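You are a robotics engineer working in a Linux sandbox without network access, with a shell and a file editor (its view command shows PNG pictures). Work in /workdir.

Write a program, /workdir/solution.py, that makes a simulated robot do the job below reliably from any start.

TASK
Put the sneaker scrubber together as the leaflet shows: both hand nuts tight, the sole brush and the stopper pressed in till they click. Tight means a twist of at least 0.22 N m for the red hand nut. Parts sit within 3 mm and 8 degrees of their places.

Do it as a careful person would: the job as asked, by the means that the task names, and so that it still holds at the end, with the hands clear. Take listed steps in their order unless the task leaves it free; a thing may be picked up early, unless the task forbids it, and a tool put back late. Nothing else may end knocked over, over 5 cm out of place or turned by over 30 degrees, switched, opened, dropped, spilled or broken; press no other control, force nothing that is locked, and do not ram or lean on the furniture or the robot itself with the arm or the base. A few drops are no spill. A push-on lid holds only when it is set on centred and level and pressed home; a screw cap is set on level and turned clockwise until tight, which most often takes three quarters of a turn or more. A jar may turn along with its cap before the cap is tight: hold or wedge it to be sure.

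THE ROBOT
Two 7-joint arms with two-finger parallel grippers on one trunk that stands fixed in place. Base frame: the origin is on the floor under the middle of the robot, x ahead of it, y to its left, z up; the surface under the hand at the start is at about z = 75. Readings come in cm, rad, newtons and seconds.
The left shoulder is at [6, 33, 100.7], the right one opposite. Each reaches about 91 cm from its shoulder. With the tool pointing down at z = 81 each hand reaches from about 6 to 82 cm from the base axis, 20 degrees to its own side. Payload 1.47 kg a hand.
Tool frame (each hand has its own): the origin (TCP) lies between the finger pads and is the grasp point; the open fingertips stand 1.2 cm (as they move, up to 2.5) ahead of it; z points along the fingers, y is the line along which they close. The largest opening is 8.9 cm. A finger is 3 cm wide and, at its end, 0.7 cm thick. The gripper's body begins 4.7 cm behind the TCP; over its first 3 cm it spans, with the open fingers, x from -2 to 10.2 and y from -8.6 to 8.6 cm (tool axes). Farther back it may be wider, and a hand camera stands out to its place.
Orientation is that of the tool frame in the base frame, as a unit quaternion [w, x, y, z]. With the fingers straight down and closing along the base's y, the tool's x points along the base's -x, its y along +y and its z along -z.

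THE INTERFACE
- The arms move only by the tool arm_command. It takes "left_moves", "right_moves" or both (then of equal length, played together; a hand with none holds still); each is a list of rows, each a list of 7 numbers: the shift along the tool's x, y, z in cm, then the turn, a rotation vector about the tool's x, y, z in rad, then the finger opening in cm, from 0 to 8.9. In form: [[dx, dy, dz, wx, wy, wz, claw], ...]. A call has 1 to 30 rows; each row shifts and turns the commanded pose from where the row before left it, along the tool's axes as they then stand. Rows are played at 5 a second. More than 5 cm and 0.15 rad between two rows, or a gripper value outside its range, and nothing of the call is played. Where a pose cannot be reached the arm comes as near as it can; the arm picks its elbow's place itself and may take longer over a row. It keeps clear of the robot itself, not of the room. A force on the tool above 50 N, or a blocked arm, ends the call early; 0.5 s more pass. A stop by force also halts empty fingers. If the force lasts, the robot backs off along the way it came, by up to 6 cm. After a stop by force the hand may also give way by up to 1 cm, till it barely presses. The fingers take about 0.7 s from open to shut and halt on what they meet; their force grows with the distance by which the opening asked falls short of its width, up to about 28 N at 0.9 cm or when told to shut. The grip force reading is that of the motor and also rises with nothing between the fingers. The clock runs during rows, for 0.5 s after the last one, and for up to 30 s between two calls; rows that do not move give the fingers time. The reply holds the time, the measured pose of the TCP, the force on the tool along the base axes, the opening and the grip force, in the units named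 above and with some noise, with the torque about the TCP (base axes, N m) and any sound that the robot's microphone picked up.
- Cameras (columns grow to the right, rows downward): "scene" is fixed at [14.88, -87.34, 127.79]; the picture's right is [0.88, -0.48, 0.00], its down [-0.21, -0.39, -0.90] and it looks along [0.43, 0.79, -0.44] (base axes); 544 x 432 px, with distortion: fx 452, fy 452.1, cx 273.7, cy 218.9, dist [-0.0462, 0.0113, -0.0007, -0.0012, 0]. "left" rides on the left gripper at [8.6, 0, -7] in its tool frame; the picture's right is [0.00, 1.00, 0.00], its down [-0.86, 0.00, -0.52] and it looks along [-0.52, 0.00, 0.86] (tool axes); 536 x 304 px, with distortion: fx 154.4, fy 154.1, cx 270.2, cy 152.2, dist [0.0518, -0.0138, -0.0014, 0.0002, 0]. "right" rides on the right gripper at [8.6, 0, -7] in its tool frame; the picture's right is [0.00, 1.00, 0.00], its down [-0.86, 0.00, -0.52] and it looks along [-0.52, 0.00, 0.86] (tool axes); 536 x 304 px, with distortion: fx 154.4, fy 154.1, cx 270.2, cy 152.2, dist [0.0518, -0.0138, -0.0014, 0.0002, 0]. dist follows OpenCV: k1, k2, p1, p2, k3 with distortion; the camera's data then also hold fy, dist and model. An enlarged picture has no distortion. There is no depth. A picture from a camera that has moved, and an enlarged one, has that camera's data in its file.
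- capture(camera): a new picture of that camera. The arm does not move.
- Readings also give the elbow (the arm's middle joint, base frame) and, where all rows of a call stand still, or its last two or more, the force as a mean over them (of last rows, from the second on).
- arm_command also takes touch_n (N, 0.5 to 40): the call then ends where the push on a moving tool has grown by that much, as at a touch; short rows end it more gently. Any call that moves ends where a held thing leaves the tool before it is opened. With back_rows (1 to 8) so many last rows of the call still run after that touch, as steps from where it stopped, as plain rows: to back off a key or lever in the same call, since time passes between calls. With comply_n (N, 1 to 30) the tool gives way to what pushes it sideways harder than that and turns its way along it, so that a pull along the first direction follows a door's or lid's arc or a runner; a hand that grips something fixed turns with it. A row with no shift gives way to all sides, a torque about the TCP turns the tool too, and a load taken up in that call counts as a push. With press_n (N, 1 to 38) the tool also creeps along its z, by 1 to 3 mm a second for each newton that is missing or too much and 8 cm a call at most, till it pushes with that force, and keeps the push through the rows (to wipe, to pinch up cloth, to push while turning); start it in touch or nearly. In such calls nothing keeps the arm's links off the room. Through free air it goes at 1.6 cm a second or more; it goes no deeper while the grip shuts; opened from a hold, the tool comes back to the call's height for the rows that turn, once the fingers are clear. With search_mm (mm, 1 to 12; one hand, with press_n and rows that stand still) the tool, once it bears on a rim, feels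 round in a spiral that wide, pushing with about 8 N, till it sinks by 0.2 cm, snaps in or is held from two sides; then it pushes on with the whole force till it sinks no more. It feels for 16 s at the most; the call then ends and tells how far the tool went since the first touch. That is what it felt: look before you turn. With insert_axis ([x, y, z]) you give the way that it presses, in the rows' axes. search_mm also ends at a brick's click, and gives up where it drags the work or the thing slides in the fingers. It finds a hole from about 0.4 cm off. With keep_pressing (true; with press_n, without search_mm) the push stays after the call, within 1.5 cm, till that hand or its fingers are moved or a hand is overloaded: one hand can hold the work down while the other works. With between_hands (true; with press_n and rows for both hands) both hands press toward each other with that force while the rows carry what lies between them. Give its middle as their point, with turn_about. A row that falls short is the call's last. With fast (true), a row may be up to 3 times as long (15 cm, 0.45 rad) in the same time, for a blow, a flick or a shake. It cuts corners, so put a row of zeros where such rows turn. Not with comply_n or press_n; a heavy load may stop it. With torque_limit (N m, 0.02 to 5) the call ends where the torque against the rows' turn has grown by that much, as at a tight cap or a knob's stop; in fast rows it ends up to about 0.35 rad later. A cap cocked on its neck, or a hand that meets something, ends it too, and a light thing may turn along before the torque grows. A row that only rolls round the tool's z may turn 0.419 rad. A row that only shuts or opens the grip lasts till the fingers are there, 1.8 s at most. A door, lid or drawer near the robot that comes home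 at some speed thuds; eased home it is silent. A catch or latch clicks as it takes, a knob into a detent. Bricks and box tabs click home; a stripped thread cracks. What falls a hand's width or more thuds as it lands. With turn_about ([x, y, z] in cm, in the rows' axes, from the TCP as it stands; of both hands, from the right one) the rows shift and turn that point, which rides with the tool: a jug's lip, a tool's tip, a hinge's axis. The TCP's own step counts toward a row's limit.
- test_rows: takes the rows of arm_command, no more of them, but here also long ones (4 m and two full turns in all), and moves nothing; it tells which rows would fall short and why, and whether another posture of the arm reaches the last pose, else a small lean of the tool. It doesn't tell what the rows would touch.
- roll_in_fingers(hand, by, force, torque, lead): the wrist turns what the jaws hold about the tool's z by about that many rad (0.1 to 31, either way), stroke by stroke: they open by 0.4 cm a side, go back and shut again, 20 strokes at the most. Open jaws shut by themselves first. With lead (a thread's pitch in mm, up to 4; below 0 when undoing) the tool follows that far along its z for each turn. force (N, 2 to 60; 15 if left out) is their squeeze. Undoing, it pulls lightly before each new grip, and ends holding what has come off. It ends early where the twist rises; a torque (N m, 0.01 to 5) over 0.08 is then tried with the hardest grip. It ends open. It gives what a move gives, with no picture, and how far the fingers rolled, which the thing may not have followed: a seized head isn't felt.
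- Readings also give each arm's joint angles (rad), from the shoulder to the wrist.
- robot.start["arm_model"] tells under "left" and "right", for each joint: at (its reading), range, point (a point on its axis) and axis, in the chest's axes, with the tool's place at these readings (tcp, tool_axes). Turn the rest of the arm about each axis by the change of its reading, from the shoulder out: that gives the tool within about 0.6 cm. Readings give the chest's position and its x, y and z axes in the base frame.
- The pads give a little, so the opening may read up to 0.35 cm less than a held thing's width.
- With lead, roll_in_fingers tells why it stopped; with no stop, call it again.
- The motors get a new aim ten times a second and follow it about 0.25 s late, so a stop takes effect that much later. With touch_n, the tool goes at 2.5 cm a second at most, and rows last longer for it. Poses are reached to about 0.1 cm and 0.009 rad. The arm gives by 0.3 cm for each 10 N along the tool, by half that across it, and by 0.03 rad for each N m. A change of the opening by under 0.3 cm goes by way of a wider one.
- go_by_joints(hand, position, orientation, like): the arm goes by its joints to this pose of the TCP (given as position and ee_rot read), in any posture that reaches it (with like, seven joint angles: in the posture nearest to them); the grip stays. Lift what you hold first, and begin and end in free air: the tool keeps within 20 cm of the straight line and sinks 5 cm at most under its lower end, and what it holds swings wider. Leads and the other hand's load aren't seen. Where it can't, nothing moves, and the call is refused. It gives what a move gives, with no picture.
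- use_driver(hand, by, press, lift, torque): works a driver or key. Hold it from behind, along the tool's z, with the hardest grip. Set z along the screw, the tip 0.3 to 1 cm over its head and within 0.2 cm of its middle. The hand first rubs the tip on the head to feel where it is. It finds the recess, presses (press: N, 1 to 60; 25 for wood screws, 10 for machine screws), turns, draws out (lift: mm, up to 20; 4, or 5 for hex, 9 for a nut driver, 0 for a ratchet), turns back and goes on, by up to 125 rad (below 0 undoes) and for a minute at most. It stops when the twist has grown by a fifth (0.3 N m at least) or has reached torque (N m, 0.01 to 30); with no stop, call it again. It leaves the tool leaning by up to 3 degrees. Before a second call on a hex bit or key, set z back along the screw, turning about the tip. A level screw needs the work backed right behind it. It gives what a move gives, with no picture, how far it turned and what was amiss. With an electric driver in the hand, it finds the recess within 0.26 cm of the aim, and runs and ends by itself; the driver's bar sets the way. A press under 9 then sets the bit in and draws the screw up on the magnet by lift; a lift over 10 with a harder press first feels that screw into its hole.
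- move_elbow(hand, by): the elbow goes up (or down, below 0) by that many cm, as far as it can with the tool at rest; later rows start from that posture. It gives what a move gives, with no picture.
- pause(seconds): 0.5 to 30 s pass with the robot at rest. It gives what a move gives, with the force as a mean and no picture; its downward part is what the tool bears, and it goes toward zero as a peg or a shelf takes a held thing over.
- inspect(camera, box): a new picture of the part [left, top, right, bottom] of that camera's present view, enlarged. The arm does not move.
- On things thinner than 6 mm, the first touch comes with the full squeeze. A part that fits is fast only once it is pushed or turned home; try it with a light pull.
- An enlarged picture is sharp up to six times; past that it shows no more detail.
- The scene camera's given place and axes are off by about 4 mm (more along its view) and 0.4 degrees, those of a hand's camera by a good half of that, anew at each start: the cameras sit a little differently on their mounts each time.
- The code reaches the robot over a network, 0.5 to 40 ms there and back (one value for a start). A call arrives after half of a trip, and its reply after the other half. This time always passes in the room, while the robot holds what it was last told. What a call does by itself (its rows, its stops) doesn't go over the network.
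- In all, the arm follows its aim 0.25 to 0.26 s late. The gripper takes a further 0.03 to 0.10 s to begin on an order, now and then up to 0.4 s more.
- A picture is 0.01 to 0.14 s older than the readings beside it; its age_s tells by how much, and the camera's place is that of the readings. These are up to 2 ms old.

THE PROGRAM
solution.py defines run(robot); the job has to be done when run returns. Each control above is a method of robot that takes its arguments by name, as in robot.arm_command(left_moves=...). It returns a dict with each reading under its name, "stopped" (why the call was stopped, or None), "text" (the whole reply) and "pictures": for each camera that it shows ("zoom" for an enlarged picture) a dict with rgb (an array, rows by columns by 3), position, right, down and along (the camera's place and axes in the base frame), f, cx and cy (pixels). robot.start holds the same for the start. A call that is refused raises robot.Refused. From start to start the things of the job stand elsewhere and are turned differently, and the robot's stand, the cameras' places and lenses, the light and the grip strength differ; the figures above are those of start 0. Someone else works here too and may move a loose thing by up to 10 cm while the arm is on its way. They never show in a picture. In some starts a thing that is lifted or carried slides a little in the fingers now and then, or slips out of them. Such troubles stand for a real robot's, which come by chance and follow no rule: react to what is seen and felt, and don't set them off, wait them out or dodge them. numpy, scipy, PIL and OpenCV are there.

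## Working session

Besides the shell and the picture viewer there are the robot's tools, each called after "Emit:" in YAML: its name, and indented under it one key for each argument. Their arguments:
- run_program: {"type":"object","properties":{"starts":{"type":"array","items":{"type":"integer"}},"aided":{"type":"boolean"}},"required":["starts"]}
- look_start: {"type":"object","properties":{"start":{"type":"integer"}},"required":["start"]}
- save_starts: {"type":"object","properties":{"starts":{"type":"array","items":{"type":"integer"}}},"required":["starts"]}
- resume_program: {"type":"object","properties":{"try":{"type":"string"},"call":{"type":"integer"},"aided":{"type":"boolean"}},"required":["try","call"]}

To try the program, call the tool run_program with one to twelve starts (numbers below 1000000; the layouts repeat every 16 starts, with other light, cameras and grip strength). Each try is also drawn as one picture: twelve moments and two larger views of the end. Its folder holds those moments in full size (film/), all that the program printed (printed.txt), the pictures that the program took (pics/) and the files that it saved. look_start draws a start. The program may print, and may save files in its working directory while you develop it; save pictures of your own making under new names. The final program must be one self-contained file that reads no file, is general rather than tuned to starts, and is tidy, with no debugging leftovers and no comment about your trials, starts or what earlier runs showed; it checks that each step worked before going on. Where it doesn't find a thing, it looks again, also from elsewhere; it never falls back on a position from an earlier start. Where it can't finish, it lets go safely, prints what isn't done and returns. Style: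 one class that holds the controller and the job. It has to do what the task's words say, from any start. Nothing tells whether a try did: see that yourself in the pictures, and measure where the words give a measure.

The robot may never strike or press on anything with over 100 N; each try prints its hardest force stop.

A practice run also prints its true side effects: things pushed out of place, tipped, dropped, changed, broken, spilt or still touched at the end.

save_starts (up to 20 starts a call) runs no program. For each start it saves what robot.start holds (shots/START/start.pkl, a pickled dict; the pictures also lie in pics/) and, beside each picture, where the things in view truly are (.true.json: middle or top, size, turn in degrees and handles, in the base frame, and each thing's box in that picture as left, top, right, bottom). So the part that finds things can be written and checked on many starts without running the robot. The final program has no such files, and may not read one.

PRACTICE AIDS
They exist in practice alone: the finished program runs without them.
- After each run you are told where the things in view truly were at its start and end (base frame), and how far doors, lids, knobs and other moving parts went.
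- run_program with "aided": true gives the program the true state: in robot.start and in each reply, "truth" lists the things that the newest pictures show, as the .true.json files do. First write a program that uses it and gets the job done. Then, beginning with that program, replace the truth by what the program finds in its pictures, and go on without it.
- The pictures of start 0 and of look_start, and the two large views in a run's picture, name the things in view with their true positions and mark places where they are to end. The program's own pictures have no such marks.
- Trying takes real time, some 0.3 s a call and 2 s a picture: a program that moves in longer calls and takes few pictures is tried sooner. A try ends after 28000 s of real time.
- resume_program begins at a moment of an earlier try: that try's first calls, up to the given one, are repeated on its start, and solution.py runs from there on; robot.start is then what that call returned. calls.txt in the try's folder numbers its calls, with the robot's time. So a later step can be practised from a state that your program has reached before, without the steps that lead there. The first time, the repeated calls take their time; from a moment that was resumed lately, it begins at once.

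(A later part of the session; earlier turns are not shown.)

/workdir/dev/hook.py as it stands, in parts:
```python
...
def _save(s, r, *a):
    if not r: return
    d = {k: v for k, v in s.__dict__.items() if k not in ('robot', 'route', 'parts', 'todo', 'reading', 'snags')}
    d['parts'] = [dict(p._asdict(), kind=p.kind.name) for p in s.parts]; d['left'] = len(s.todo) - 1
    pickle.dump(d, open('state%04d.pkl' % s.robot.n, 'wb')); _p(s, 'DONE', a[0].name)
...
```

Emit:
run_program:
  starts: [41,0,4,7,10,31]
  aided: true

```text
start 41: the program crashed; ended at 286 s after 144 calls; force stops 0; side effects: none; picture: runs/027_start41/film.png
truly, at the start (base frame, cm): scrubber base middle [61.0, -6.0, 85.0], turned -90.0 degrees; orange splash ring middle [39.7, -18.2, 75.5], turned -19.0 degrees; orange splash ring middle [68.8, 15.0, 75.5], turned -137.0 degrees; black brush middle [56.0, 17.2, 76.6], turned -68.0 degrees; black brush middle [53.0, -41.6, 76.6], turned -100.0 degrees; yellow brush middle [42.2, -27.6, 76.6], turned -79.0 degrees; yellow brush middle [49.1, 29.3, 76.6], turned 10.0 degrees; blue spacer middle [75.4, -9.6, 75.9], turned 114.0 degrees; blue spacer middle [64.2, -43.5, 75.9], turned 130.0 degrees; white brush middle [43.1, 14.8, 76.6], turned -161.0 degrees; white brush middle [53.6, -30.1, 76.6], turned 161.0 degrees; steel clamp ring middle [41.4, -44.8, 75.4], turned -161.0 degrees; steel clamp ring middle [71.4, 27.5, 75.4], turned -95.0 degrees; red hand nut middle [47.2, -9.9, 76.2], turned 173.0 degrees; red hand nut middle [46.6, -17.1, 76.2], turned -129.0 degrees; green sole brush middle [48.4, -2.1, 76.5], turned 1.0 degrees
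truly, at the end (base frame, cm): scrubber base middle [61.0, -6.0, 85.0], turned -90.0 degrees; orange splash ring middle [39.7, -18.2, 75.5], turned -19.0 degrees; orange splash ring middle [68.8, 15.0, 75.5], turned -137.0 degrees; black brush middle [56.0, 17.2, 76.6], turned -68.0 degrees; black brush middle [53.0, -41.6, 76.6], turned -100.0 degrees; yellow brush middle [42.2, -27.6, 76.6], turned -79.0 degrees; yellow brush middle [49.1, 29.3, 76.6], turned 10.0 degrees; blue spacer middle [75.4, -9.6, 75.9], turned 114.0 degrees; blue spacer middle [64.2, -43.5, 75.9], turned 130.0 degrees; white brush middle [43.1, 14.8, 76.6], turned -161.0 degrees; white brush middle [53.6, -30.1, 76.6], turned 161.0 degrees; steel clamp ring middle [41.4, -44.8, 75.4], turned -161.0 degrees; steel clamp ring middle [71.4, 27.5, 75.4], turned -95.0 degrees; red hand nut middle [47.2, -9.9, 76.2], turned 173.0 degrees; red hand nut middle [46.6, -17.1, 76.2], turned -129.0 degrees; green sole brush middle [62.4, -6.0, 81.5], turned -90.0 degrees
sole brush: it lies another way up than it seemed from afar
  pick sole  I [ 41. -10.] [ 55. -35.] detour [180]
sole brush: it lies another way up than it seemed from afar
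  pick sole  L [ 41. -10.] [-25.  65.] detour [90]
  pick sole  U [ 41. -10.] [15. 15.] final [0]
Traceback (most recent call last):
  File "solution.py", line 1389, in run
    print('sole', any(job.attempt(*STEPS[1]) for _ in range(12))); job.todo.pop(1)
                  ~~~^^^^^^^^^^^^^^^^^^^^^^^^^^^^^^^^^^^^^^^^^^^
  File "solution.py", line 1389, in <genexpr>
    print('sole', any(job.attempt(*STEPS[1]) for _ in range(12))); job.todo.pop(1)
                      ~~~~~~~~~~~^^^^^^^^^^^
  File "solution.py", line 1277, in attempt
    return self.install(kind, place)
           ~~~~~~~~~~~~^^^^^^^^^^^^^
  File "solution.py", line 1324, in g
    after(s, r, *a); return r
    ~~~~~^^^^^^^^^^
  File "solution.py", line 1346, in _save
    pickle.dump(d, open('state%04d.pkl' % s.robot.n, 'wb')); _p(s, 'DONE', a[0].name)
    ~~~~~~~~~~~^^^^^^^^^^^^^^^^^^^^^^^^^^^^^^^^^^^^^^^^^^^^
AttributeError: Can't get local object 'run.<locals>.picking'

start 0: the program crashed; ended at 251 s after 144 calls; force stops 0; side effects: none; picture: runs/027_start0/film.png
truly, at the start (base frame, cm): scrubber base middle [69.9, -5.7, 85.0], turned -95.0 degrees; orange splash ring middle [42.6, -16.0, 75.5], turned 163.0 degrees; orange splash ring middle [76.4, 18.5, 75.5], turned -110.0 degrees; black brush middle [63.4, 21.0, 76.6], turned -91.0 degrees; black brush middle [70.4, -45.1, 76.6], turned -89.0 degrees; yellow brush middle [46.5, -41.5, 76.6], turned 170.0 degrees; yellow brush middle [47.7, 35.5, 76.6], turned -61.0 degrees; blue spacer middle [44.9, -5.6, 75.9], turned -98.0 degrees; blue spacer middle [74.8, -25.4, 75.9], turned -158.0 degrees; white brush middle [47.4, 21.6, 76.6], turned -160.0 degrees; white brush middle [64.6, -32.5, 76.6], turned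 -94.0 degrees; steel clamp ring middle [47.4, -25.0, 75.4], turned -125.0 degrees; steel clamp ring middle [72.3, 28.8, 75.4], turned -160.0 degrees; red hand nut middle [46.7, 7.2, 76.2], turned 43.0 degrees; red hand nut middle [81.6, -22.0, 76.2], turned 17.0 degrees; green sole brush middle [51.6, -13.7, 76.5], turned -21.0 degrees
truly, at the end (base frame, cm): scrubber base middle [69.9, -5.7, 85.0], turned -95.0 degrees; orange splash ring middle [42.6, -16.0, 75.5], turned 163.0 degrees; orange splash ring middle [76.4, 18.5, 75.5], turned -110.0 degrees; black brush middle [63.4, 21.0, 76.6], turned -91.0 degrees; black brush middle [70.4, -45.1, 76.6], turned -89.0 degrees; yellow brush middle [46.5, -41.5, 76.6], turned 170.0 degrees; yellow brush middle [47.7, 35.5, 76.6], turned -61.0 degrees; blue spacer middle [44.9, -5.6, 75.9], turned -98.0 degrees; blue spacer middle [74.8, -25.4, 75.9], turned -158.0 degrees; white brush middle [47.4, 21.6, 76.6], turned -160.0 degrees; white brush middle [64.6, -32.5, 76.6], turned -94.0 degrees; steel clamp ring middle [47.4, -25.0, 75.4], turned -125.0 degrees; steel clamp ring middle [72.3, 28.8, 75.4], turned -160.0 degrees; red hand nut middle [46.7, 7.2, 76.2], turned 43.0 degrees; red hand nut middle [81.6, -22.0, 76.2], turned 17.0 degrees; green sole brush middle [71.3, -5.9, 81.5], turned -95.0 degrees
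sole brush: it lies another way up than it seemed from afar
  pick sole  I [ 52. -13.] [-35.  55.] detour [180]
sole brush: it lies another way up than it seemed from afar
  pick sole  L [ 52. -14.] [-35.  55.] detour [90]
  pick sole  U [ 52. -14.] [30. 30.] final [0]
Traceback (most recent call last):
  File "solution.py", line 1389, in run
    print('sole', any(job.attempt(*STEPS[1]) for _ in range(12))); job.todo.pop(1)
                  ~~~^^^^^^^^^^^^^^^^^^^^^^^^^^^^^^^^^^^^^^^^^^^
  File "solution.py", line 1389, in <genexpr>
    print('sole', any(job.attempt(*STEPS[1]) for _ in range(12))); job.todo.pop(1)
                      ~~~~~~~~~~~^^^^^^^^^^^
  File "solution.py", line 1277, in attempt
    return self.install(kind, place)
           ~~~~~~~~~~~~^^^^^^^^^^^^^
  File "solution.py", line 1324, in g
    after(s, r, *a); return r
    ~~~~~^^^^^^^^^^
  File "solution.py", line 1346, in _save
    pickle.dump(d, open('state%04d.pkl' % s.robot.n, 'wb')); _p(s, 'DONE', a[0].name)
    ~~~~~~~~~~~^^^^^^^^^^^^^^^^^^^^^^^^^^^^^^^^^^^^^^^^^^^^
AttributeError: Can't get local object 'run.<locals>.picking'

start 4: the program crashed; ended at 416 s after 206 calls; force stops 0; side effects: none; picture: runs/027_start4/film.png
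truly, at the start (base frame, cm): scrubber base middle [55.0, 1.1, 85.0], turned -98.0 degrees; orange splash ring middle [31.8, -13.3, 75.5], turned 0.0 degrees; orange splash ring middle [60.3, 22.4, 75.5], turned -173.0 degrees; black brush middle [52.7, 33.7, 76.6], turned -28.0 degrees; black brush middle [46.0, -34.5, 76.6], turned -113.0 degrees; yellow brush middle [62.5, -23.6, 76.6], turned 96.0 degrees; yellow brush middle [79.3, 25.8, 76.6], turned -76.0 degrees; blue spacer middle [67.9, -0.4, 75.9], turned 148.0 degrees; blue spacer middle [60.4, -44.1, 75.9], turned 25.0 degrees; white brush middle [32.8, 27.9, 76.6], turned 16.0 degrees; white brush middle [50.1, -23.3, 76.6], turned -107.0 degrees; steel clamp ring middle [39.6, -20.6, 75.4], turned -2.0 degrees; steel clamp ring middle [36.2, 16.9, 75.4], turned 97.0 degrees; red hand nut middle [42.7, 12.0, 76.2], turned -157.0 degrees; red hand nut middle [70.3, -34.5, 76.2], turned 62.0 degrees; green sole brush middle [38.8, 3.4, 76.5], turned -41.0 degrees
truly, at the end (base frame, cm): scrubber base middle [55.0, 1.1, 85.0], turned -98.0 degrees; orange splash ring middle [31.8, -13.3, 75.5], turned 0.0 degrees; orange splash ring middle [60.3, 22.4, 75.5], turned -173.0 degrees; black brush middle [52.7, 33.7, 76.6], turned -28.0 degrees; black brush middle [46.0, -34.5, 76.6], turned -113.0 degrees; yellow brush middle [62.5, -23.6, 76.6], turned 96.0 degrees; yellow brush middle [79.3, 25.8, 76.6], turned -76.0 degrees; blue spacer middle [67.9, -0.4, 75.9], turned 148.0 degrees; blue spacer middle [60.4, -44.1, 75.9], turned 25.0 degrees; white brush middle [32.8, 27.9, 76.6], turned 16.0 degrees; white brush middle [50.1, -23.3, 76.6], turned -107.0 degrees; steel clamp ring middle [39.6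, -20.6, 75.4], turned -2.0 degrees; steel clamp ring middle [36.2, 16.9, 75.4], turned 97.0 degrees; red hand nut middle [42.7, 12.0, 76.2], turned -157.0 degrees; red hand nut middle [70.3, -34.5, 76.2], turned 62.0 degrees; green sole brush middle [56.4, 0.9, 81.5], turned -98.0 degrees
sole brush: it lies another way up than it seemed from afar
  pick sole  I [36.  4.] [ 65. -25.] detour [172]
sole brush: stopped in row 17 (left hand): the arm was blocked; the commanded pose is now the measured one
sole brush: it lies another way up than it seemed from afar
  pick sole  I [36.  4.] [ 65. -25.] detour [180]
sole brush: stopped in row 17 (left hand): the arm was blocked (forearm on something outside); the commanded pose is now the measured one
sole brush: it lies another way up than it seemed from afar
  pick sole  I [36.  4.] [-35.  55.] detour [180]
sole brush: it lies another way up than it seemed from afar
  pick sole  L [36.  4.] [-35.  55.] detour [90]
  pick sole  U [37.  4.] [15. 15.] final [0]
Traceback (most recent call last):
  File "solution.py", line 1389, in run
    print('sole', any(job.attempt(*STEPS[1]) for _ in range(12))); job.todo.pop(1)
                  ~~~^^^^^^^^^^^^^^^^^^^^^^^^^^^^^^^^^^^^^^^^^^^
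  File "solution.py", line 1389, in <genexpr>
    print('sole', any(job.attempt(*STEPS[1]) for _ in range(12))); job.todo.pop(1)
                      ~~~~~~~~~~~^^^^^^^^^^^
  File "solution.py", line 1277, in attempt
    return self.install(kind, place)
           ~~~~~~~~~~~~^^^^^^^^^^^^^
  File "solution.py", line 1324, in g
    after(s, r, *a); return r
    ~~~~~^^^^^^^^^^
  File "solution.py", line 1346, in _save
    pickle.dump(d, open('state%04d.pkl' % s.robot.n, 'wb')); _p(s, 'DONE', a[0].name)
    ~~~~~~~~~~~^^^^^^^^^^^^^^^^^^^^^^^^^^^^^^^^^^^^^^^^^^^^
AttributeError: Can't get local object 'run.<locals>.picking'

start 7: the program crashed; ended at 130 s after 73 calls; force stops 0; side effects: none; picture: runs/027_start7/film.png
truly, at the start (base frame, cm): scrubber base middle [48.5, -9.2, 85.0], turned -88.0 degrees; orange splash ring middle [31.5, -13.0, 75.5], turned 36.0 degrees; orange splash ring middle [72.6, 21.2, 75.5], turned 116.0 degrees; black brush middle [48.1, 15.7, 76.6], turned -92.0 degrees; black brush middle [33.2, -43.7, 76.6], turned 132.0 degrees; yellow brush middle [34.3, -24.9, 76.6], turned -57.0 degrees; yellow brush middle [40.0, 27.4, 76.6], turned -96.0 degrees; blue spacer middle [61.6, -7.3, 75.9], turned -19.0 degrees; blue spacer middle [61.9, -41.8, 75.9], turned 21.0 degrees; white brush middle [34.4, 9.7, 76.6], turned -83.0 degrees; white brush middle [50.9, -35.1, 76.6], turned 163.0 degrees; steel clamp ring middle [50.4, -47.1, 75.4], turned -94.0 degrees; steel clamp ring middle [53.0, 25.0, 75.4], turned -112.0 degrees; red hand nut middle [56.7, 13.0, 76.2], turned -45.0 degrees; red hand nut middle [62.4, -25.6, 76.2], turned -77.0 degrees; green sole brush middle [30.7, -3.1, 76.5], turned 54.0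 degrees
truly, at the end (base frame, cm): scrubber base middle [48.5, -9.2, 85.0], turned -88.0 degrees; orange splash ring middle [31.5, -13.0, 75.5], turned 36.0 degrees; orange splash ring middle [72.6, 21.2, 75.5], turned 116.0 degrees; black brush middle [48.1, 15.7, 76.6], turned -92.0 degrees; black brush middle [33.2, -43.7, 76.6], turned 132.0 degrees; yellow brush middle [34.3, -24.9, 76.6], turned -57.0 degrees; yellow brush middle [40.0, 27.4, 76.6], turned -96.0 degrees; blue spacer middle [61.6, -7.3, 75.9], turned -19.0 degrees; blue spacer middle [61.9, -41.8, 75.9], turned 21.0 degrees; white brush middle [34.4, 9.7, 76.6], turned -83.0 degrees; white brush middle [50.9, -35.1, 76.6], turned 163.0 degrees; steel clamp ring middle [50.4, -47.1, 75.4], turned -94.0 degrees; steel clamp ring middle [53.0, 25.0, 75.4], turned -112.0 degrees; red hand nut middle [56.7, 13.0, 76.2], turned -45.0 degrees; red hand nut middle [62.4, -25.6, 76.2], turned -77.0 degrees; green sole brush middle [49.9, -9.2, 81.5], turned -88.0 degrees
setup the hand met something
  pick sole  U [33. -7.] [15. 15.] final [0]
Traceback (most recent call last):
  File "solution.py", line 1389, in run
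    print('sole', any(job.attempt(*STEPS[1]) for _ in range(12))); job.todo.pop(1)
                  ~~~^^^^^^^^^^^^^^^^^^^^^^^^^^^^^^^^^^^^^^^^^^^
  File "solution.py", line 1389, in <genexpr>
    print('sole', any(job.attempt(*STEPS[1]) for _ in range(12))); job.todo.pop(1)
                      ~~~~~~~~~~~^^^^^^^^^^^
  File "solution.py", line 1277, in attempt
    return self.install(kind, place)
           ~~~~~~~~~~~~^^^^^^^^^^^^^
  File "solution.py", line 1324, in g
    after(s, r, *a); return r
    ~~~~~^^^^^^^^^^
  File "solution.py", line 1346, in _save
    pickle.dump(d, open('state%04d.pkl' % s.robot.n, 'wb')); _p(s, 'DONE', a[0].name)
    ~~~~~~~~~~~^^^^^^^^^^^^^^^^^^^^^^^^^^^^^^^^^^^^^^^^^^^^
AttributeError: Can't get local object 'run.<locals>.picking'

start 10: the program crashed; ended at 342 s after 192 calls; force stops 0; side effects: none; picture: runs/027_start10/film.png
truly, at the start (base frame, cm): scrubber base middle [67.7, -5.7, 85.0], turned 92.0 degrees; orange splash ring middle [50.4, -20.3, 75.5], turned 175.0 degrees; orange splash ring middle [80.6, 21.0, 75.5], turned 156.0 degrees; black brush middle [57.2, 16.2, 76.6], turned -70.0 degrees; black brush middle [54.7, -41.0, 76.6], turned 162.0 degrees; yellow brush middle [41.8, -42.2, 76.6], turned 25.0 degrees; yellow brush middle [53.5, 31.0, 76.6], turned -151.0 degrees; blue spacer middle [40.5, 0.8, 75.9], turned -97.0 degrees; blue spacer middle [70.8, -44.4, 75.9], turned -46.0 degrees; white brush middle [42.4, 20.1, 76.6], turned -84.0 degrees; white brush middle [60.1, -29.1, 76.6], turned -104.0 degrees; steel clamp ring middle [48.0, -13.3, 75.4], turned -55.0 degrees; steel clamp ring middle [63.3, 27.2, 75.4], turned 108.0 degrees; red hand nut middle [36.7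, 6.8, 76.2], turned 0.0 degrees; red hand nut middle [50.9, -28.9, 76.2], turned 28.0 degrees; green sole brush middle [52.6, 0.4, 76.5], turned 104.0 degrees
truly, at the end (base frame, cm): scrubber base middle [67.7, -5.7, 85.0], turned 92.0 degrees; orange splash ring middle [50.4, -20.3, 75.5], turned 175.0 degrees; orange splash ring middle [80.6, 21.0, 75.5], turned 156.0 degrees; black brush middle [57.2, 16.2, 76.6], turned -70.0 degrees; black brush middle [54.7, -41.0, 76.6], turned 162.0 degrees; yellow brush middle [41.8, -42.2, 76.6], turned 25.0 degrees; yellow brush middle [53.5, 31.0, 76.6], turned -151.0 degrees; blue spacer middle [40.5, 0.8, 75.9], turned -97.0 degrees; blue spacer middle [70.8, -44.4, 75.9], turned -46.0 degrees; white brush middle [42.4, 20.1, 76.6], turned -84.0 degrees; white brush middle [60.1, -29.1, 76.6], turned -104.0 degrees; steel clamp ring middle [48.0, -13.3, 75.4], turned -55.0 degrees; steel clamp ring middle [63.3, 27.2, 75.4], turned 108.0 degrees; red hand nut middle [36.7, 6.8, 76.2], turned 0.0 degrees; red hand nut middle [50.9, -28.9, 76.2], turned 28.0 degrees; green sole brush middle [66.3, -5.8, 81.5], turned 92.0 degrees
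sole brush: it lies another way up than it seemed from afar
sole brush: it lies another way up than it seemed from afar
  pick sole  I [ 41. -25.] [ 65. -25.] detour [180]
sole brush: it lies another way up than it seemed from afar
  pick sole  L [ 41. -25.] [ 55. -35.] detour [90]
  pick sole  U [ 41. -25.] [15. 15.] final [0]
Traceback (most recent call last):
  File "solution.py", line 1389, in run
    print('sole', any(job.attempt(*STEPS[1]) for _ in range(12))); job.todo.pop(1)
                  ~~~^^^^^^^^^^^^^^^^^^^^^^^^^^^^^^^^^^^^^^^^^^^
  File "solution.py", line 1389, in <genexpr>
    print('sole', any(job.attempt(*STEPS[1]) for _ in range(12))); job.todo.pop(1)
                      ~~~~~~~~~~~^^^^^^^^^^^
  File "solution.py", line 1277, in attempt
    return self.install(kind, place)
           ~~~~~~~~~~~~^^^^^^^^^^^^^
  File "solution.py", line 1324, in g
    after(s, r, *a); return r
    ~~~~~^^^^^^^^^^
  File "solution.py", line 1346, in _save
    pickle.dump(d, open('state%04d.pkl' % s.robot.n, 'wb')); _p(s, 'DONE', a[0].name)
    ~~~~~~~~~~~^^^^^^^^^^^^^^^^^^^^^^^^^^^^^^^^^^^^^^^^^^^^
AttributeError: Can't get local object 'run.<locals>.picking'

start 31: the program crashed; ended at 295 s after 145 calls; force stops 0; side effects: none; picture: runs/027_start31/film.png
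truly, at the start (base frame, cm): scrubber base middle [51.0, -6.0, 85.0], turned -90.0 degrees; orange splash ring middle [36.8, -18.3, 75.5], turned 72.0 degrees; orange splash ring middle [58.3, 18.8, 75.5], turned 123.0 degrees; black brush middle [46.8, 16.1, 76.6], turned -76.0 degrees; black brush middle [48.5, -40.4, 76.6], turned 93.0 degrees; yellow brush middle [33.1, -33.6, 76.6], turned -23.0 degrees; yellow brush middle [37.7, 29.9, 76.6], turned 30.0 degrees; blue spacer middle [37.7, 8.1, 75.9], turned -43.0 degrees; blue spacer middle [68.1, -25.1, 75.9], turned 34.0 degrees; white brush middle [35.0, 16.5, 76.6], turned -73.0 degrees; white brush middle [44.6, -28.0, 76.6], turned -106.0 degrees; steel clamp ring middle [39.6, -4.4, 75.4], turned 9.0 degrees; steel clamp ring middle [49.1, 33.7, 75.4], turned 14.0 degrees; red hand nut middle [29.0, 24.4, 76.2], turned -86.0 degrees; red hand nut middle [61.7, -0.4, 76.2], turned -15.0 degrees; green sole brush middle [31.5, -1.1, 76.5], turned -46.0 degrees
truly, at the end (base frame, cm): scrubber base middle [51.0, -6.0, 85.0], turned -90.0 degrees; orange splash ring middle [38.7, -12.0, 75.5], turned 69.0 degrees; orange splash ring middle [58.3, 18.8, 75.5], turned 123.0 degrees; black brush middle [46.8, 16.1, 76.6], turned -76.0 degrees; black brush middle [48.5, -40.4, 76.6], turned 93.0 degrees; yellow brush middle [33.1, -33.6, 76.6], turned -23.0 degrees; yellow brush middle [37.7, 29.9, 76.6], turned 30.0 degrees; blue spacer middle [37.7, 8.1, 75.9], turned -43.0 degrees; blue spacer middle [68.1, -25.1, 75.9], turned 34.0 degrees; white brush middle [35.0, 16.5, 76.6], turned -73.0 degrees; white brush middle [44.6, -28.0, 76.6], turned -106.0 degrees; steel clamp ring middle [39.6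, -4.4, 75.4], turned 9.0 degrees; steel clamp ring middle [49.1, 33.7, 75.4], turned 14.0 degrees; red hand nut middle [29.0, 24.4, 76.2], turned -86.0 degrees; red hand nut middle [61.7, -0.4, 76.2], turned -15.0 degrees; green sole brush middle [52.4, -6.0, 81.5], turned -90.0 degrees
sole brush: it lies another way up than it seemed from afar
  pick sole  I [ 30. -11.] [ 65. -25.] detour [180]
sole brush: it lies another way up than it seemed from afar
  pick sole  L [ 30. -11.] [ 65. -25.] detour [90]
  pick sole  U [ 30. -11.] [15. 15.] final [0]
Traceback (most recent call last):
  File "solution.py", line 1389, in run
    print('sole', any(job.attempt(*STEPS[1]) for _ in range(12))); job.todo.pop(1)
                  ~~~^^^^^^^^^^^^^^^^^^^^^^^^^^^^^^^^^^^^^^^^^^^
  File "solution.py", line 1389, in <genexpr>
    print('sole', any(job.attempt(*STEPS[1]) for _ in range(12))); job.todo.pop(1)
                      ~~~~~~~~~~~^^^^^^^^^^^
  File "solution.py", line 1277, in attempt
    return self.install(kind, place)
           ~~~~~~~~~~~~^^^^^^^^^^^^^
  File "solution.py", line 1324, in g
    after(s, r, *a); return r
    ~~~~~^^^^^^^^^^
  File "solution.py", line 1346, in _save
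    pickle.dump(d, open('state%04d.pkl' % s.robot.n, 'wb')); _p(s, 'DONE', a[0].name)
    ~~~~~~~~~~~^^^^^^^^^^^^^^^^^^^^^^^^^^^^^^^^^^^^^^^^^^^^
AttributeError: Can't get local object 'run.<locals>.picking'
```

```bash
cd /workdir; sed -i "s/if k not in ('robot', 'route', 'parts', 'todo', 'reading', 'snags')}/if k not in ('robot', 'route', 'parts', 'todo', 'reading', 'snags') and not callable(v)}/" dev/hook.py; grep -v "fit_base\|^ *[0-9.]* #[0-9]* \[(" runs/027_start4/log.txt | cut -c1-230 | sed -n 1,50p; echo; grep -v "fit_base\|^ *[0-9.]* #[0-9]* \[(" runs/027_start7/log.txt | cut -c1-200 | head; echo;  grep -v "fit_base" runs/027_start31/log.txt | cut -c1-200 | head -40
```

```text
   62.0 #41 base [54.98  1.13  4.57] leaflet [73.   -6.    0.05] {'left': array([-0.15, -0.07, -0.18,  0.  , -0.  ,  0.  ]), 'right': array([-0.38,  0.02, -0.01, -0.  ,  0.01,  0.  ])}
   73.8 #44 route sole brush left dq 0.01 cost 83.1 tilt/pick/put [ 55. -41.  49.] ('DETOUR', array([36.29,  3.6 ,  0.  ]))
  104.6 #57 route sole brush left dq 0.01 cost 23.3 tilt/pick/put [ -35. -131.   19.] ('DETOUR', array([36.29,  3.6 ,  0.  ]))
  136.3 #65    > arm_command ['stopped in row 9 (left hand): TOUCH']
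  151.8 #74 route sole brush left dq 0.01 cost 5.7 tilt/pick/put [  15.  -70. -188.] 
  154.9 #76   spot sole brush [36.35  3.65 75.  ] [-0.16  0.16  0.  ] yaw 19.4 score 0.89 INVERTED
  154.9 #76 !!! SETBACK in install it lies another way up than it seemed from afar [5.27, 8.88]
  159.8 #82 route sole brush left dq 0.01 cost 63.6 tilt/pick/put [  65.   19. -101.] ('DETOUR', array([44.49, 25.32,  0.  ]))
  166.5 #84   spot sole brush [36.19  3.81 75.  ] [ 0.18 -0.18  0.  ] yaw 19.2 score 0.95 INVERTED
  166.5 #85 route sole brush left cost 62.7 tilt/pick/put [  65.   19. -101.] ('DETOUR', array([44.49, 25.32,  0.  ]))
  182.6 #89 PICKED 8.01
  182.6 #90    > arm_command ['the left forearm leant on something, up to 50 N', 'hardest press of base, trunk or arm so far: 46 N', 'stopped in row 17 (left hand): the arm was blocked']
  187.2 #91    > arm_command ['hardest press of base, trunk or arm so far: 46 N']
  189.3 #91 !!! SETBACK in install stopped in row 17 (left hand): the arm was blocked; the commanded pose is now the measured one [8.01, 8.88]
  189.3 #92    > arm_command ['hardest press of base, trunk or arm so far: 46 N']
  190.1 #93    > arm_command ['hardest press of base, trunk or arm so far: 46 N']
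  192.2 #94    > arm_command ['hardest press of base, trunk or arm so far: 46 N']
  192.9 #95    > arm_command ['hardest press of base, trunk or arm so far: 46 N', 'stopped in row 12 (left hand): TOUCH']
  195.9 #96    > arm_command ['hardest press of base, trunk or arm so far: 46 N']
  196.8 #97    > arm_command ['hardest press of base, trunk or arm so far: 46 N']
  199.3 #98    > arm_command ['hardest press of base, trunk or arm so far: 46 N']
  200.1 #99    > arm_command ['hardest press of base, trunk or arm so far: 46 N']
  200.8 #100    > go_by_joints ['hardest press of base, trunk or arm so far: 46 N']
  203.7 #102    > arm_command ['hardest press of base, trunk or arm so far: 46 N']
  206.9 #104    > go_by_joints ['hardest press of base, trunk or arm so far: 46 N']
  209.9 #105 route sole brush left dq 0.01 cost 19.7 tilt/pick/put [  30. -160.  -98.] ('DETOUR', array([44.49, 25.32,  0.  ]))
  209.9 #106    > arm_command ['hardest press of base, trunk or arm so far: 46 N']
  216.0 #107   spot sole brush [36.36  3.66 75.  ] [0.   0.01 0.  ] yaw 19.3 score 0.95 INVERTED
  216.0 #107 !!! SETBACK in install it lies another way up than it seemed from afar [8.92, 8.88]
  216.0 #108    > arm_command ['hardest press of base, trunk or arm so far: 46 N']
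  216.7 #109    > arm_command ['hardest press of base, trunk or arm so far: 46 N']
  217.4 #110    > arm_command ['hardest press of base, trunk or arm so far: 46 N']
  218.2 #111    > go_by_joints ['hardest press of base, trunk or arm so far: 46 N']
  221.3 #113 route sole brush left dq 0.01 cost 103.7 tilt/pick/put [  65.   19. -101.] ('DETOUR', array([44.49, 25.32,  0.  ]))
  221.3 #114    > arm_command ['hardest press of base, trunk or arm so far: 46 N']
  228.1 #115   spot sole brush [36.36  3.67 75.  ] [-0.04 -0.02  0.  ] yaw 19.2 score 0.94 INVERTED
  228.1 #116 route sole brush left cost 102.8 tilt/pick/put [  65.   19. -101.] ('DETOUR', array([44.49, 25.32,  0.  ]))
  228.1 #117    > arm_command ['hardest press of base, trunk or arm so far: 46 N']
  229.9 #118    > arm_command ['hardest press of base, trunk or arm so far: 46 N']
  239.3 #119    > arm_command ['hardest press of base, trunk or arm so far: 46 N']
  242.6 #120    > arm_command ['hardest press of base, trunk or arm so far: 46 N']
  244.4 #120 PICKED 7.99
  244.4 #121    > arm_command ['the left forearm leant on something, up to 22 N', 'hardest press of base, trunk or arm so far: 46 N', 'stopped in row 17 (left hand): the arm was blocked (forearm on something outside)']
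  249.1 #122    > arm_command ['hardest press of base, trunk or arm so far: 46 N']
  250.9 #122 !!! SETBACK in install stopped in row 17 (left hand): the arm was blocked (forearm on something outside); the commanded pose is now the measured one [7.99, 8.88]
  250.9 #123    > arm_command ['hardest press of base, trunk or arm so far: 46 N']
  251.6 #124    > arm_command ['hardest press of base, trunk or arm so far: 46 N']
  253.8 #125    > arm_command ['hardest press of base, trunk or arm so far: 46 N']
  254.5 #126    > arm_command ['hardest press of base, trunk or arm so far: 46 N', 'stopped in row 12 (left hand): TOUCH']
  257.5 #127    > arm_command ['hardest press of base, trunk or arm so far: 46 N']

   60.2 #40 base [48.53 -9.23  4.74] leaflet [68.  -6.   0.1] {'left': array([ 0.11,  0.23, -0.14,  0.  ,  0.  ,  0.  ]), 'right': array([ 0.27,  0.19, -0.33, -0.  , -0.01,  0.  ])}
   72.6 #43 route sole brush right dq 0.01 cost 71.4 tilt/pick/put [ -35. -126.  114.] ('DETOUR', array([30.8 , -3.03,  0.  ]))
   83.2 #47    > arm_command ['stopped in row 8 (right hand): TOUCH']
   85.3 #47      stop at [ 0.08 -0.01 76.92] F [ 0.1 -0.5  1. ]
   98.2 #56 route sole brush right dq 0.02 cost 11.0 tilt/pick/put [ 15. -34. 181.] 
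  101.2 #58   spot sole brush [32.62 -7.3  75.  ] [-0.01 -0.13  0.  ] yaw 55.7 score 0.95 
  101.2 #59 route sole brush right cost 10.8 tilt/pick/put [ 15. -34. 181.] 
  106.2 #62   spot sole brush [32.61 -7.43 75.  ] [-0.12  0.1   0.  ] yaw 55.9 score 0.99 
  110.9 #64 PICKED 4.01
  121.5 #69   spot sole brush [49.84 -9.22 82.02] [-0.1  -0.01  0.  ] yaw 93.2 score 0.73 

   62.3 #41 base [51.   -6.01  4.71] leaflet [66.    1.    0.03] {'left': array([-0.02, -0.04,  0.04, -0.  , -0.  ,  0.01]), 'right': array([-0.01,  0.15, -0.39,  0.  ,  0.  ,  0.  ])}
   62.3 #41 [('hand nut', 61.9, -0.3, 0.96), ('sole brush', 31.8, -1.0, 0.9), ('hand nut', 29.0, 24.5, 0.89), ('orange ring', 37.0, -18.3, 0.76), ('blue spacer', 68.3, -25.1, 0.75), ('blue spacer', 37
   74.5 #44 route sole brush right dq 0.01 cost 62.4 tilt/pick/put [ 55. -45. -45.] ('DETOUR', array([ 29.95, -11.22,   0.  ]))
   96.5 #52    > arm_command ['stopped in row 12 (right hand): TOUCH']
  105.6 #57 route sole brush right dq 0.01 cost 20.5 tilt/pick/put [ 55. -45. -45.] ('DETOUR', array([ 29.95, -11.22,   0.  ]))
  132.4 #65    > arm_command ['stopped in row 12 (right hand): TOUCH']
  144.1 #72 [('sole brush', 29.9, -11.1, 0.95), ('orange ring', 38.9, -12.0, 0.78), ('blue spacer', 37.8, 8.0, 0.74), ('white brush', 44.6, -28.1, 0.73), ('steel ring', 39.7, -4.4, 0.68), ('yellow bru
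  147.0 #74 route sole brush right dq 0.02 cost 5.1 tilt/pick/put [  15. -135.  180.] 
  151.7 #76   spot sole brush [ 29.88 -11.05  75.  ] [0.21 0.18 0.  ] yaw 135.0 score 0.93 INVERTED
  151.7 #76 !!! SETBACK in install it lies another way up than it seemed from afar [8.91, 5.27]
  158.7 #82 route sole brush right dq 0.02 cost 61.2 tilt/pick/put [-25. -45. -45.] ('DETOUR', array([ 29.95, -11.22,   0.  ]))
  164.8 #84   spot sole brush [ 30.09 -10.87  75.  ] [-0.33 -0.06  0.  ] yaw 135.0 score 0.96 INVERTED
  164.8 #85 route sole brush right cost 60.5 tilt/pick/put [ 65. -45. -45.] ('DETOUR', array([ 29.95, -11.22,   0.  ]))
  182.6 #89 PICKED 7.99
  189.0 #92    > arm_command ['stopped in row 12 (right hand): TOUCH']
  200.8 #99 [('orange ring', 38.8, -12.0, 0.79), ('blue spacer', 37.8, 8.1, 0.74), ('white brush', 44.6, -28.1, 0.72), ('steel ring', 39.7, -4.4, 0.68), ('yellow brush', 33.1, -33.6, 0.63), ('sole bru
  203.5 #101 route sole brush right dq 0.02 cost 5.1 tilt/pick/put [  15. -135.  180.] 
  208.2 #103   spot sole brush [ 29.87 -11.18  75.  ] [0.16 0.06 0.  ] yaw 134.4 score 0.94 LYING
  208.2 #103 !!! SETBACK in install it lies another way up than it seemed from afar [8.91, 5.28]
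  214.7 #109 route sole brush right dq 0.02 cost 20.5 tilt/pick/put [ 55. -46. -46.] ('DETOUR', array([ 29.95, -11.22,   0.  ]))
  220.9 #111   spot sole brush [ 30.03 -11.12  75.  ] [-0.06 -0.03  0.  ] yaw 135.0 score 0.99 LYING
  220.9 #112 route sole brush right cost 19.3 tilt/pick/put [ 65. -45. -45.] ('DETOUR', array([ 29.95, -11.22,   0.  ]))
  237.4 #116 PICKED 7.98
  243.9 #119    > arm_command ['stopped in row 12 (right hand): TOUCH']
  255.7 #126 [('sole brush', 30.2, -11.1, 0.94), ('orange ring', 38.8, -11.9, 0.8), ('white brush', 44.6, -28.0, 0.74), ('blue spacer', 37.7, 8.1, 0.72), ('steel ring', 39.6, -4.4, 0.68), ('yellow bru
  258.2 #128 route sole brush right dq 0.02 cost 5.1 tilt/pick/put [  15. -135.  180.] 
  262.9 #130   spot sole brush [ 30.18 -11.08  75.  ] [-0.17 -0.14  0.  ] yaw 135.0 score 0.94 
  262.9 #131 route sole brush right cost 3.9 tilt/pick/put [  15. -135.  180.] 
  268.0 #134   spot sole brush [ 30.01 -11.21  75.  ] [0.09 0.17 0.  ] yaw 135.4 score 0.92 
  272.9 #136 PICKED 4.0
  286.2 #141   spot sole brush [52.4  -6.06 81.98] [-0.02 -0.14  0.  ] yaw 90.0 score 0.72 
  287.4 #142   line_up [ 6.07 -0.06 81.67] F [-0.6  0.1  0. ] w 4.0 q [-0.13  0.67  0.77  1.63 -0.32  1.25 -2.43]
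  287.4 #143    > arm_command ['heard: snap', 'stopped in row 20 (right hand): TOUCH']
  291.8 #143      stop at [ 0.01 -0.   79.99] F [0.3 0.1 0.9]
  291.8 #143   press [ 6.11 -0.01 79.99] F [0.3 0.1 0.9] w 4.0 q [-0.12  0.69  0.76  1.65 -0.33  1.22 -2.42]
```

View /workdir/runs/027_start4/film.png

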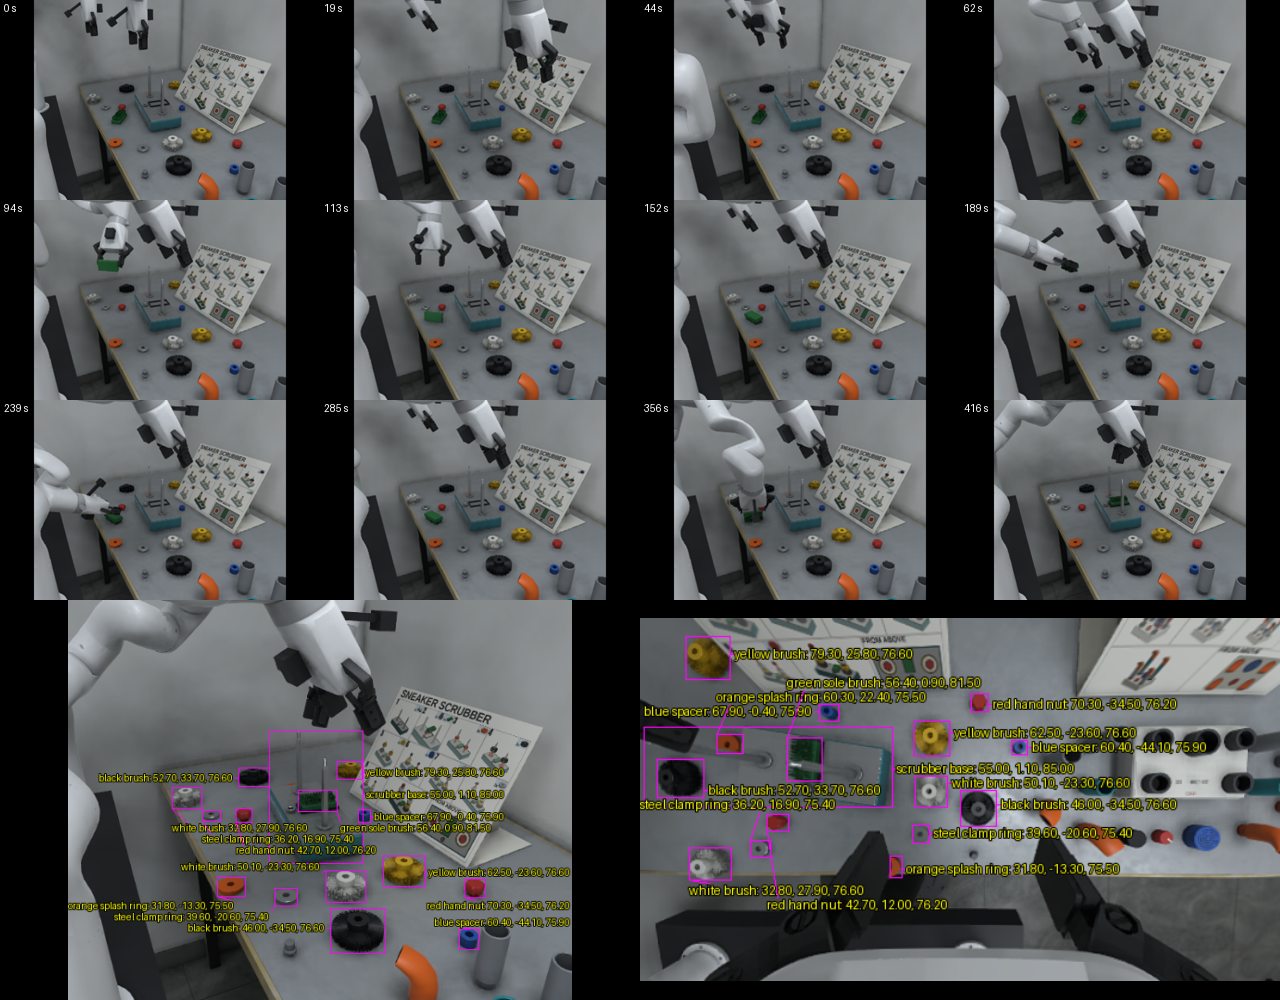

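```bash
cd /workdir; ls; wc -l src/*.py; cat build.sh; cat dev/x_flip.py
```

```text
__pycache__
build.sh
dev
lay.py
lst.py
m1.png
m2.png
mont.py
moved.txt
pics
runs
shots
solution.py
solution_025.py
src
src_014
src_018
src_025
start0
t.py
  141 src/a_head.py
  336 src/b_vision.py
  116 src/c_arm.py
  704 src/d_job.py
 1297 total
#!/bin/sh
# build.sh [final]
cd /workdir; cat src/a_head.py src/b_vision.py src/c_arm.py src/d_job.py > dev/main.py
if [ "$1" = final ]; then cp dev/main.py solution.py; else cat dev/main.py dev/hook.py $1 > solution.py; fi
python3 -m py_compile solution.py

def run(robot):
    job = ScrubberAssembly(robot); R = job.robot
    rng = np.random.default_rng(int(1000 * abs(robot.start["left_position"][0])))
    for hand in HANDS: job.rise(hand, 111.0)
    job.park_hands(); job.survey(); job.park_hands()
    def truth(kind):
        return [(t['centre'], t['tilt']) for t in R.truth if kind.name.split()[0] in t['name'] and kind.name.split()[-1] in t['name']]
    p = job.loose(SOLE)[0]; job.forget(p); p = p._replace(rest=INVERTED)
    for go in range(2):
        try:
            job.route = r = job.choose(job.options(job.OUTSETS, p, STEPS[1][1]))
            job.move(r.hand, r.way.over, opening=loose_grip(r.kind), still=3)
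            job.pick(p); job.move(r.hand, r.way.lifted, r.way.above, step=3); job.set_down(r.way.home)
        except RuntimeError as e:
            print('setup', e); job.clear_hands(); break
        job.park_hands()
        ax = {0: UP, 2: -UP, 1: Rotation.from_euler('yz', [lean(SOLE), p.yaw]).apply(UP)}[p.rest]
        ax = attitude(*r.way.home[3:]) @ (ax @ attitude(*r.way.grasp[3:]))
        rest = LYING if abs(ax[2]) < .5 else INVERTED
        p = p._replace(at=at_height(to_world(job.base, r.place), 75), rest=rest, yaw=np.arctan2(ax[1], ax[0]) if rest == LYING else p.yaw + r.put - r.pick)
    pick = job.pick
    def picking(part):
        r = job.route
        print('  pick', part.kind.name[:5], 'ULI'[part.rest], part.at[:2].round(), np.degrees([r.tilt, r.way.home[4]]).round(), 'final' if r.final else 'detour', [t[1] for t in truth(part.kind)])
        pick(part); _p(job, 'PICKED', job.sense(r.hand, 'gripper_width'))
        if r.final and part.kind in WHEELS:
            job.ok = True; raise RuntimeError('OK')
    job.pick = picking
    print('sole', any(job.attempt(*STEPS[1]) for _ in range(12))); job.todo.pop(1)
    for i in (4, 6, 10):
        kind, place = STEPS[i + rng.integers(2)]; job.ok = False; job.snags = []
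        side = to_world(job.base, place)[1] - job.base[1]
        p, *others = sorted(job.loose(kind), key=lambda p: -side * p.at[1])
        job.forget(p); job.parts.append(p._replace(rest=INVERTED))
        loose = ScrubberAssembly.loose
        job.needed = lambda k: 1 if k is kind else ScrubberAssembly.needed(job, k)
        job.loose = lambda k: best_first(q for q in job.parts if q.kind is k and not overlaps(q, others))[:1]
        for _ in range(8):
            job.attempt(kind, place)
            if job.ok: break
```

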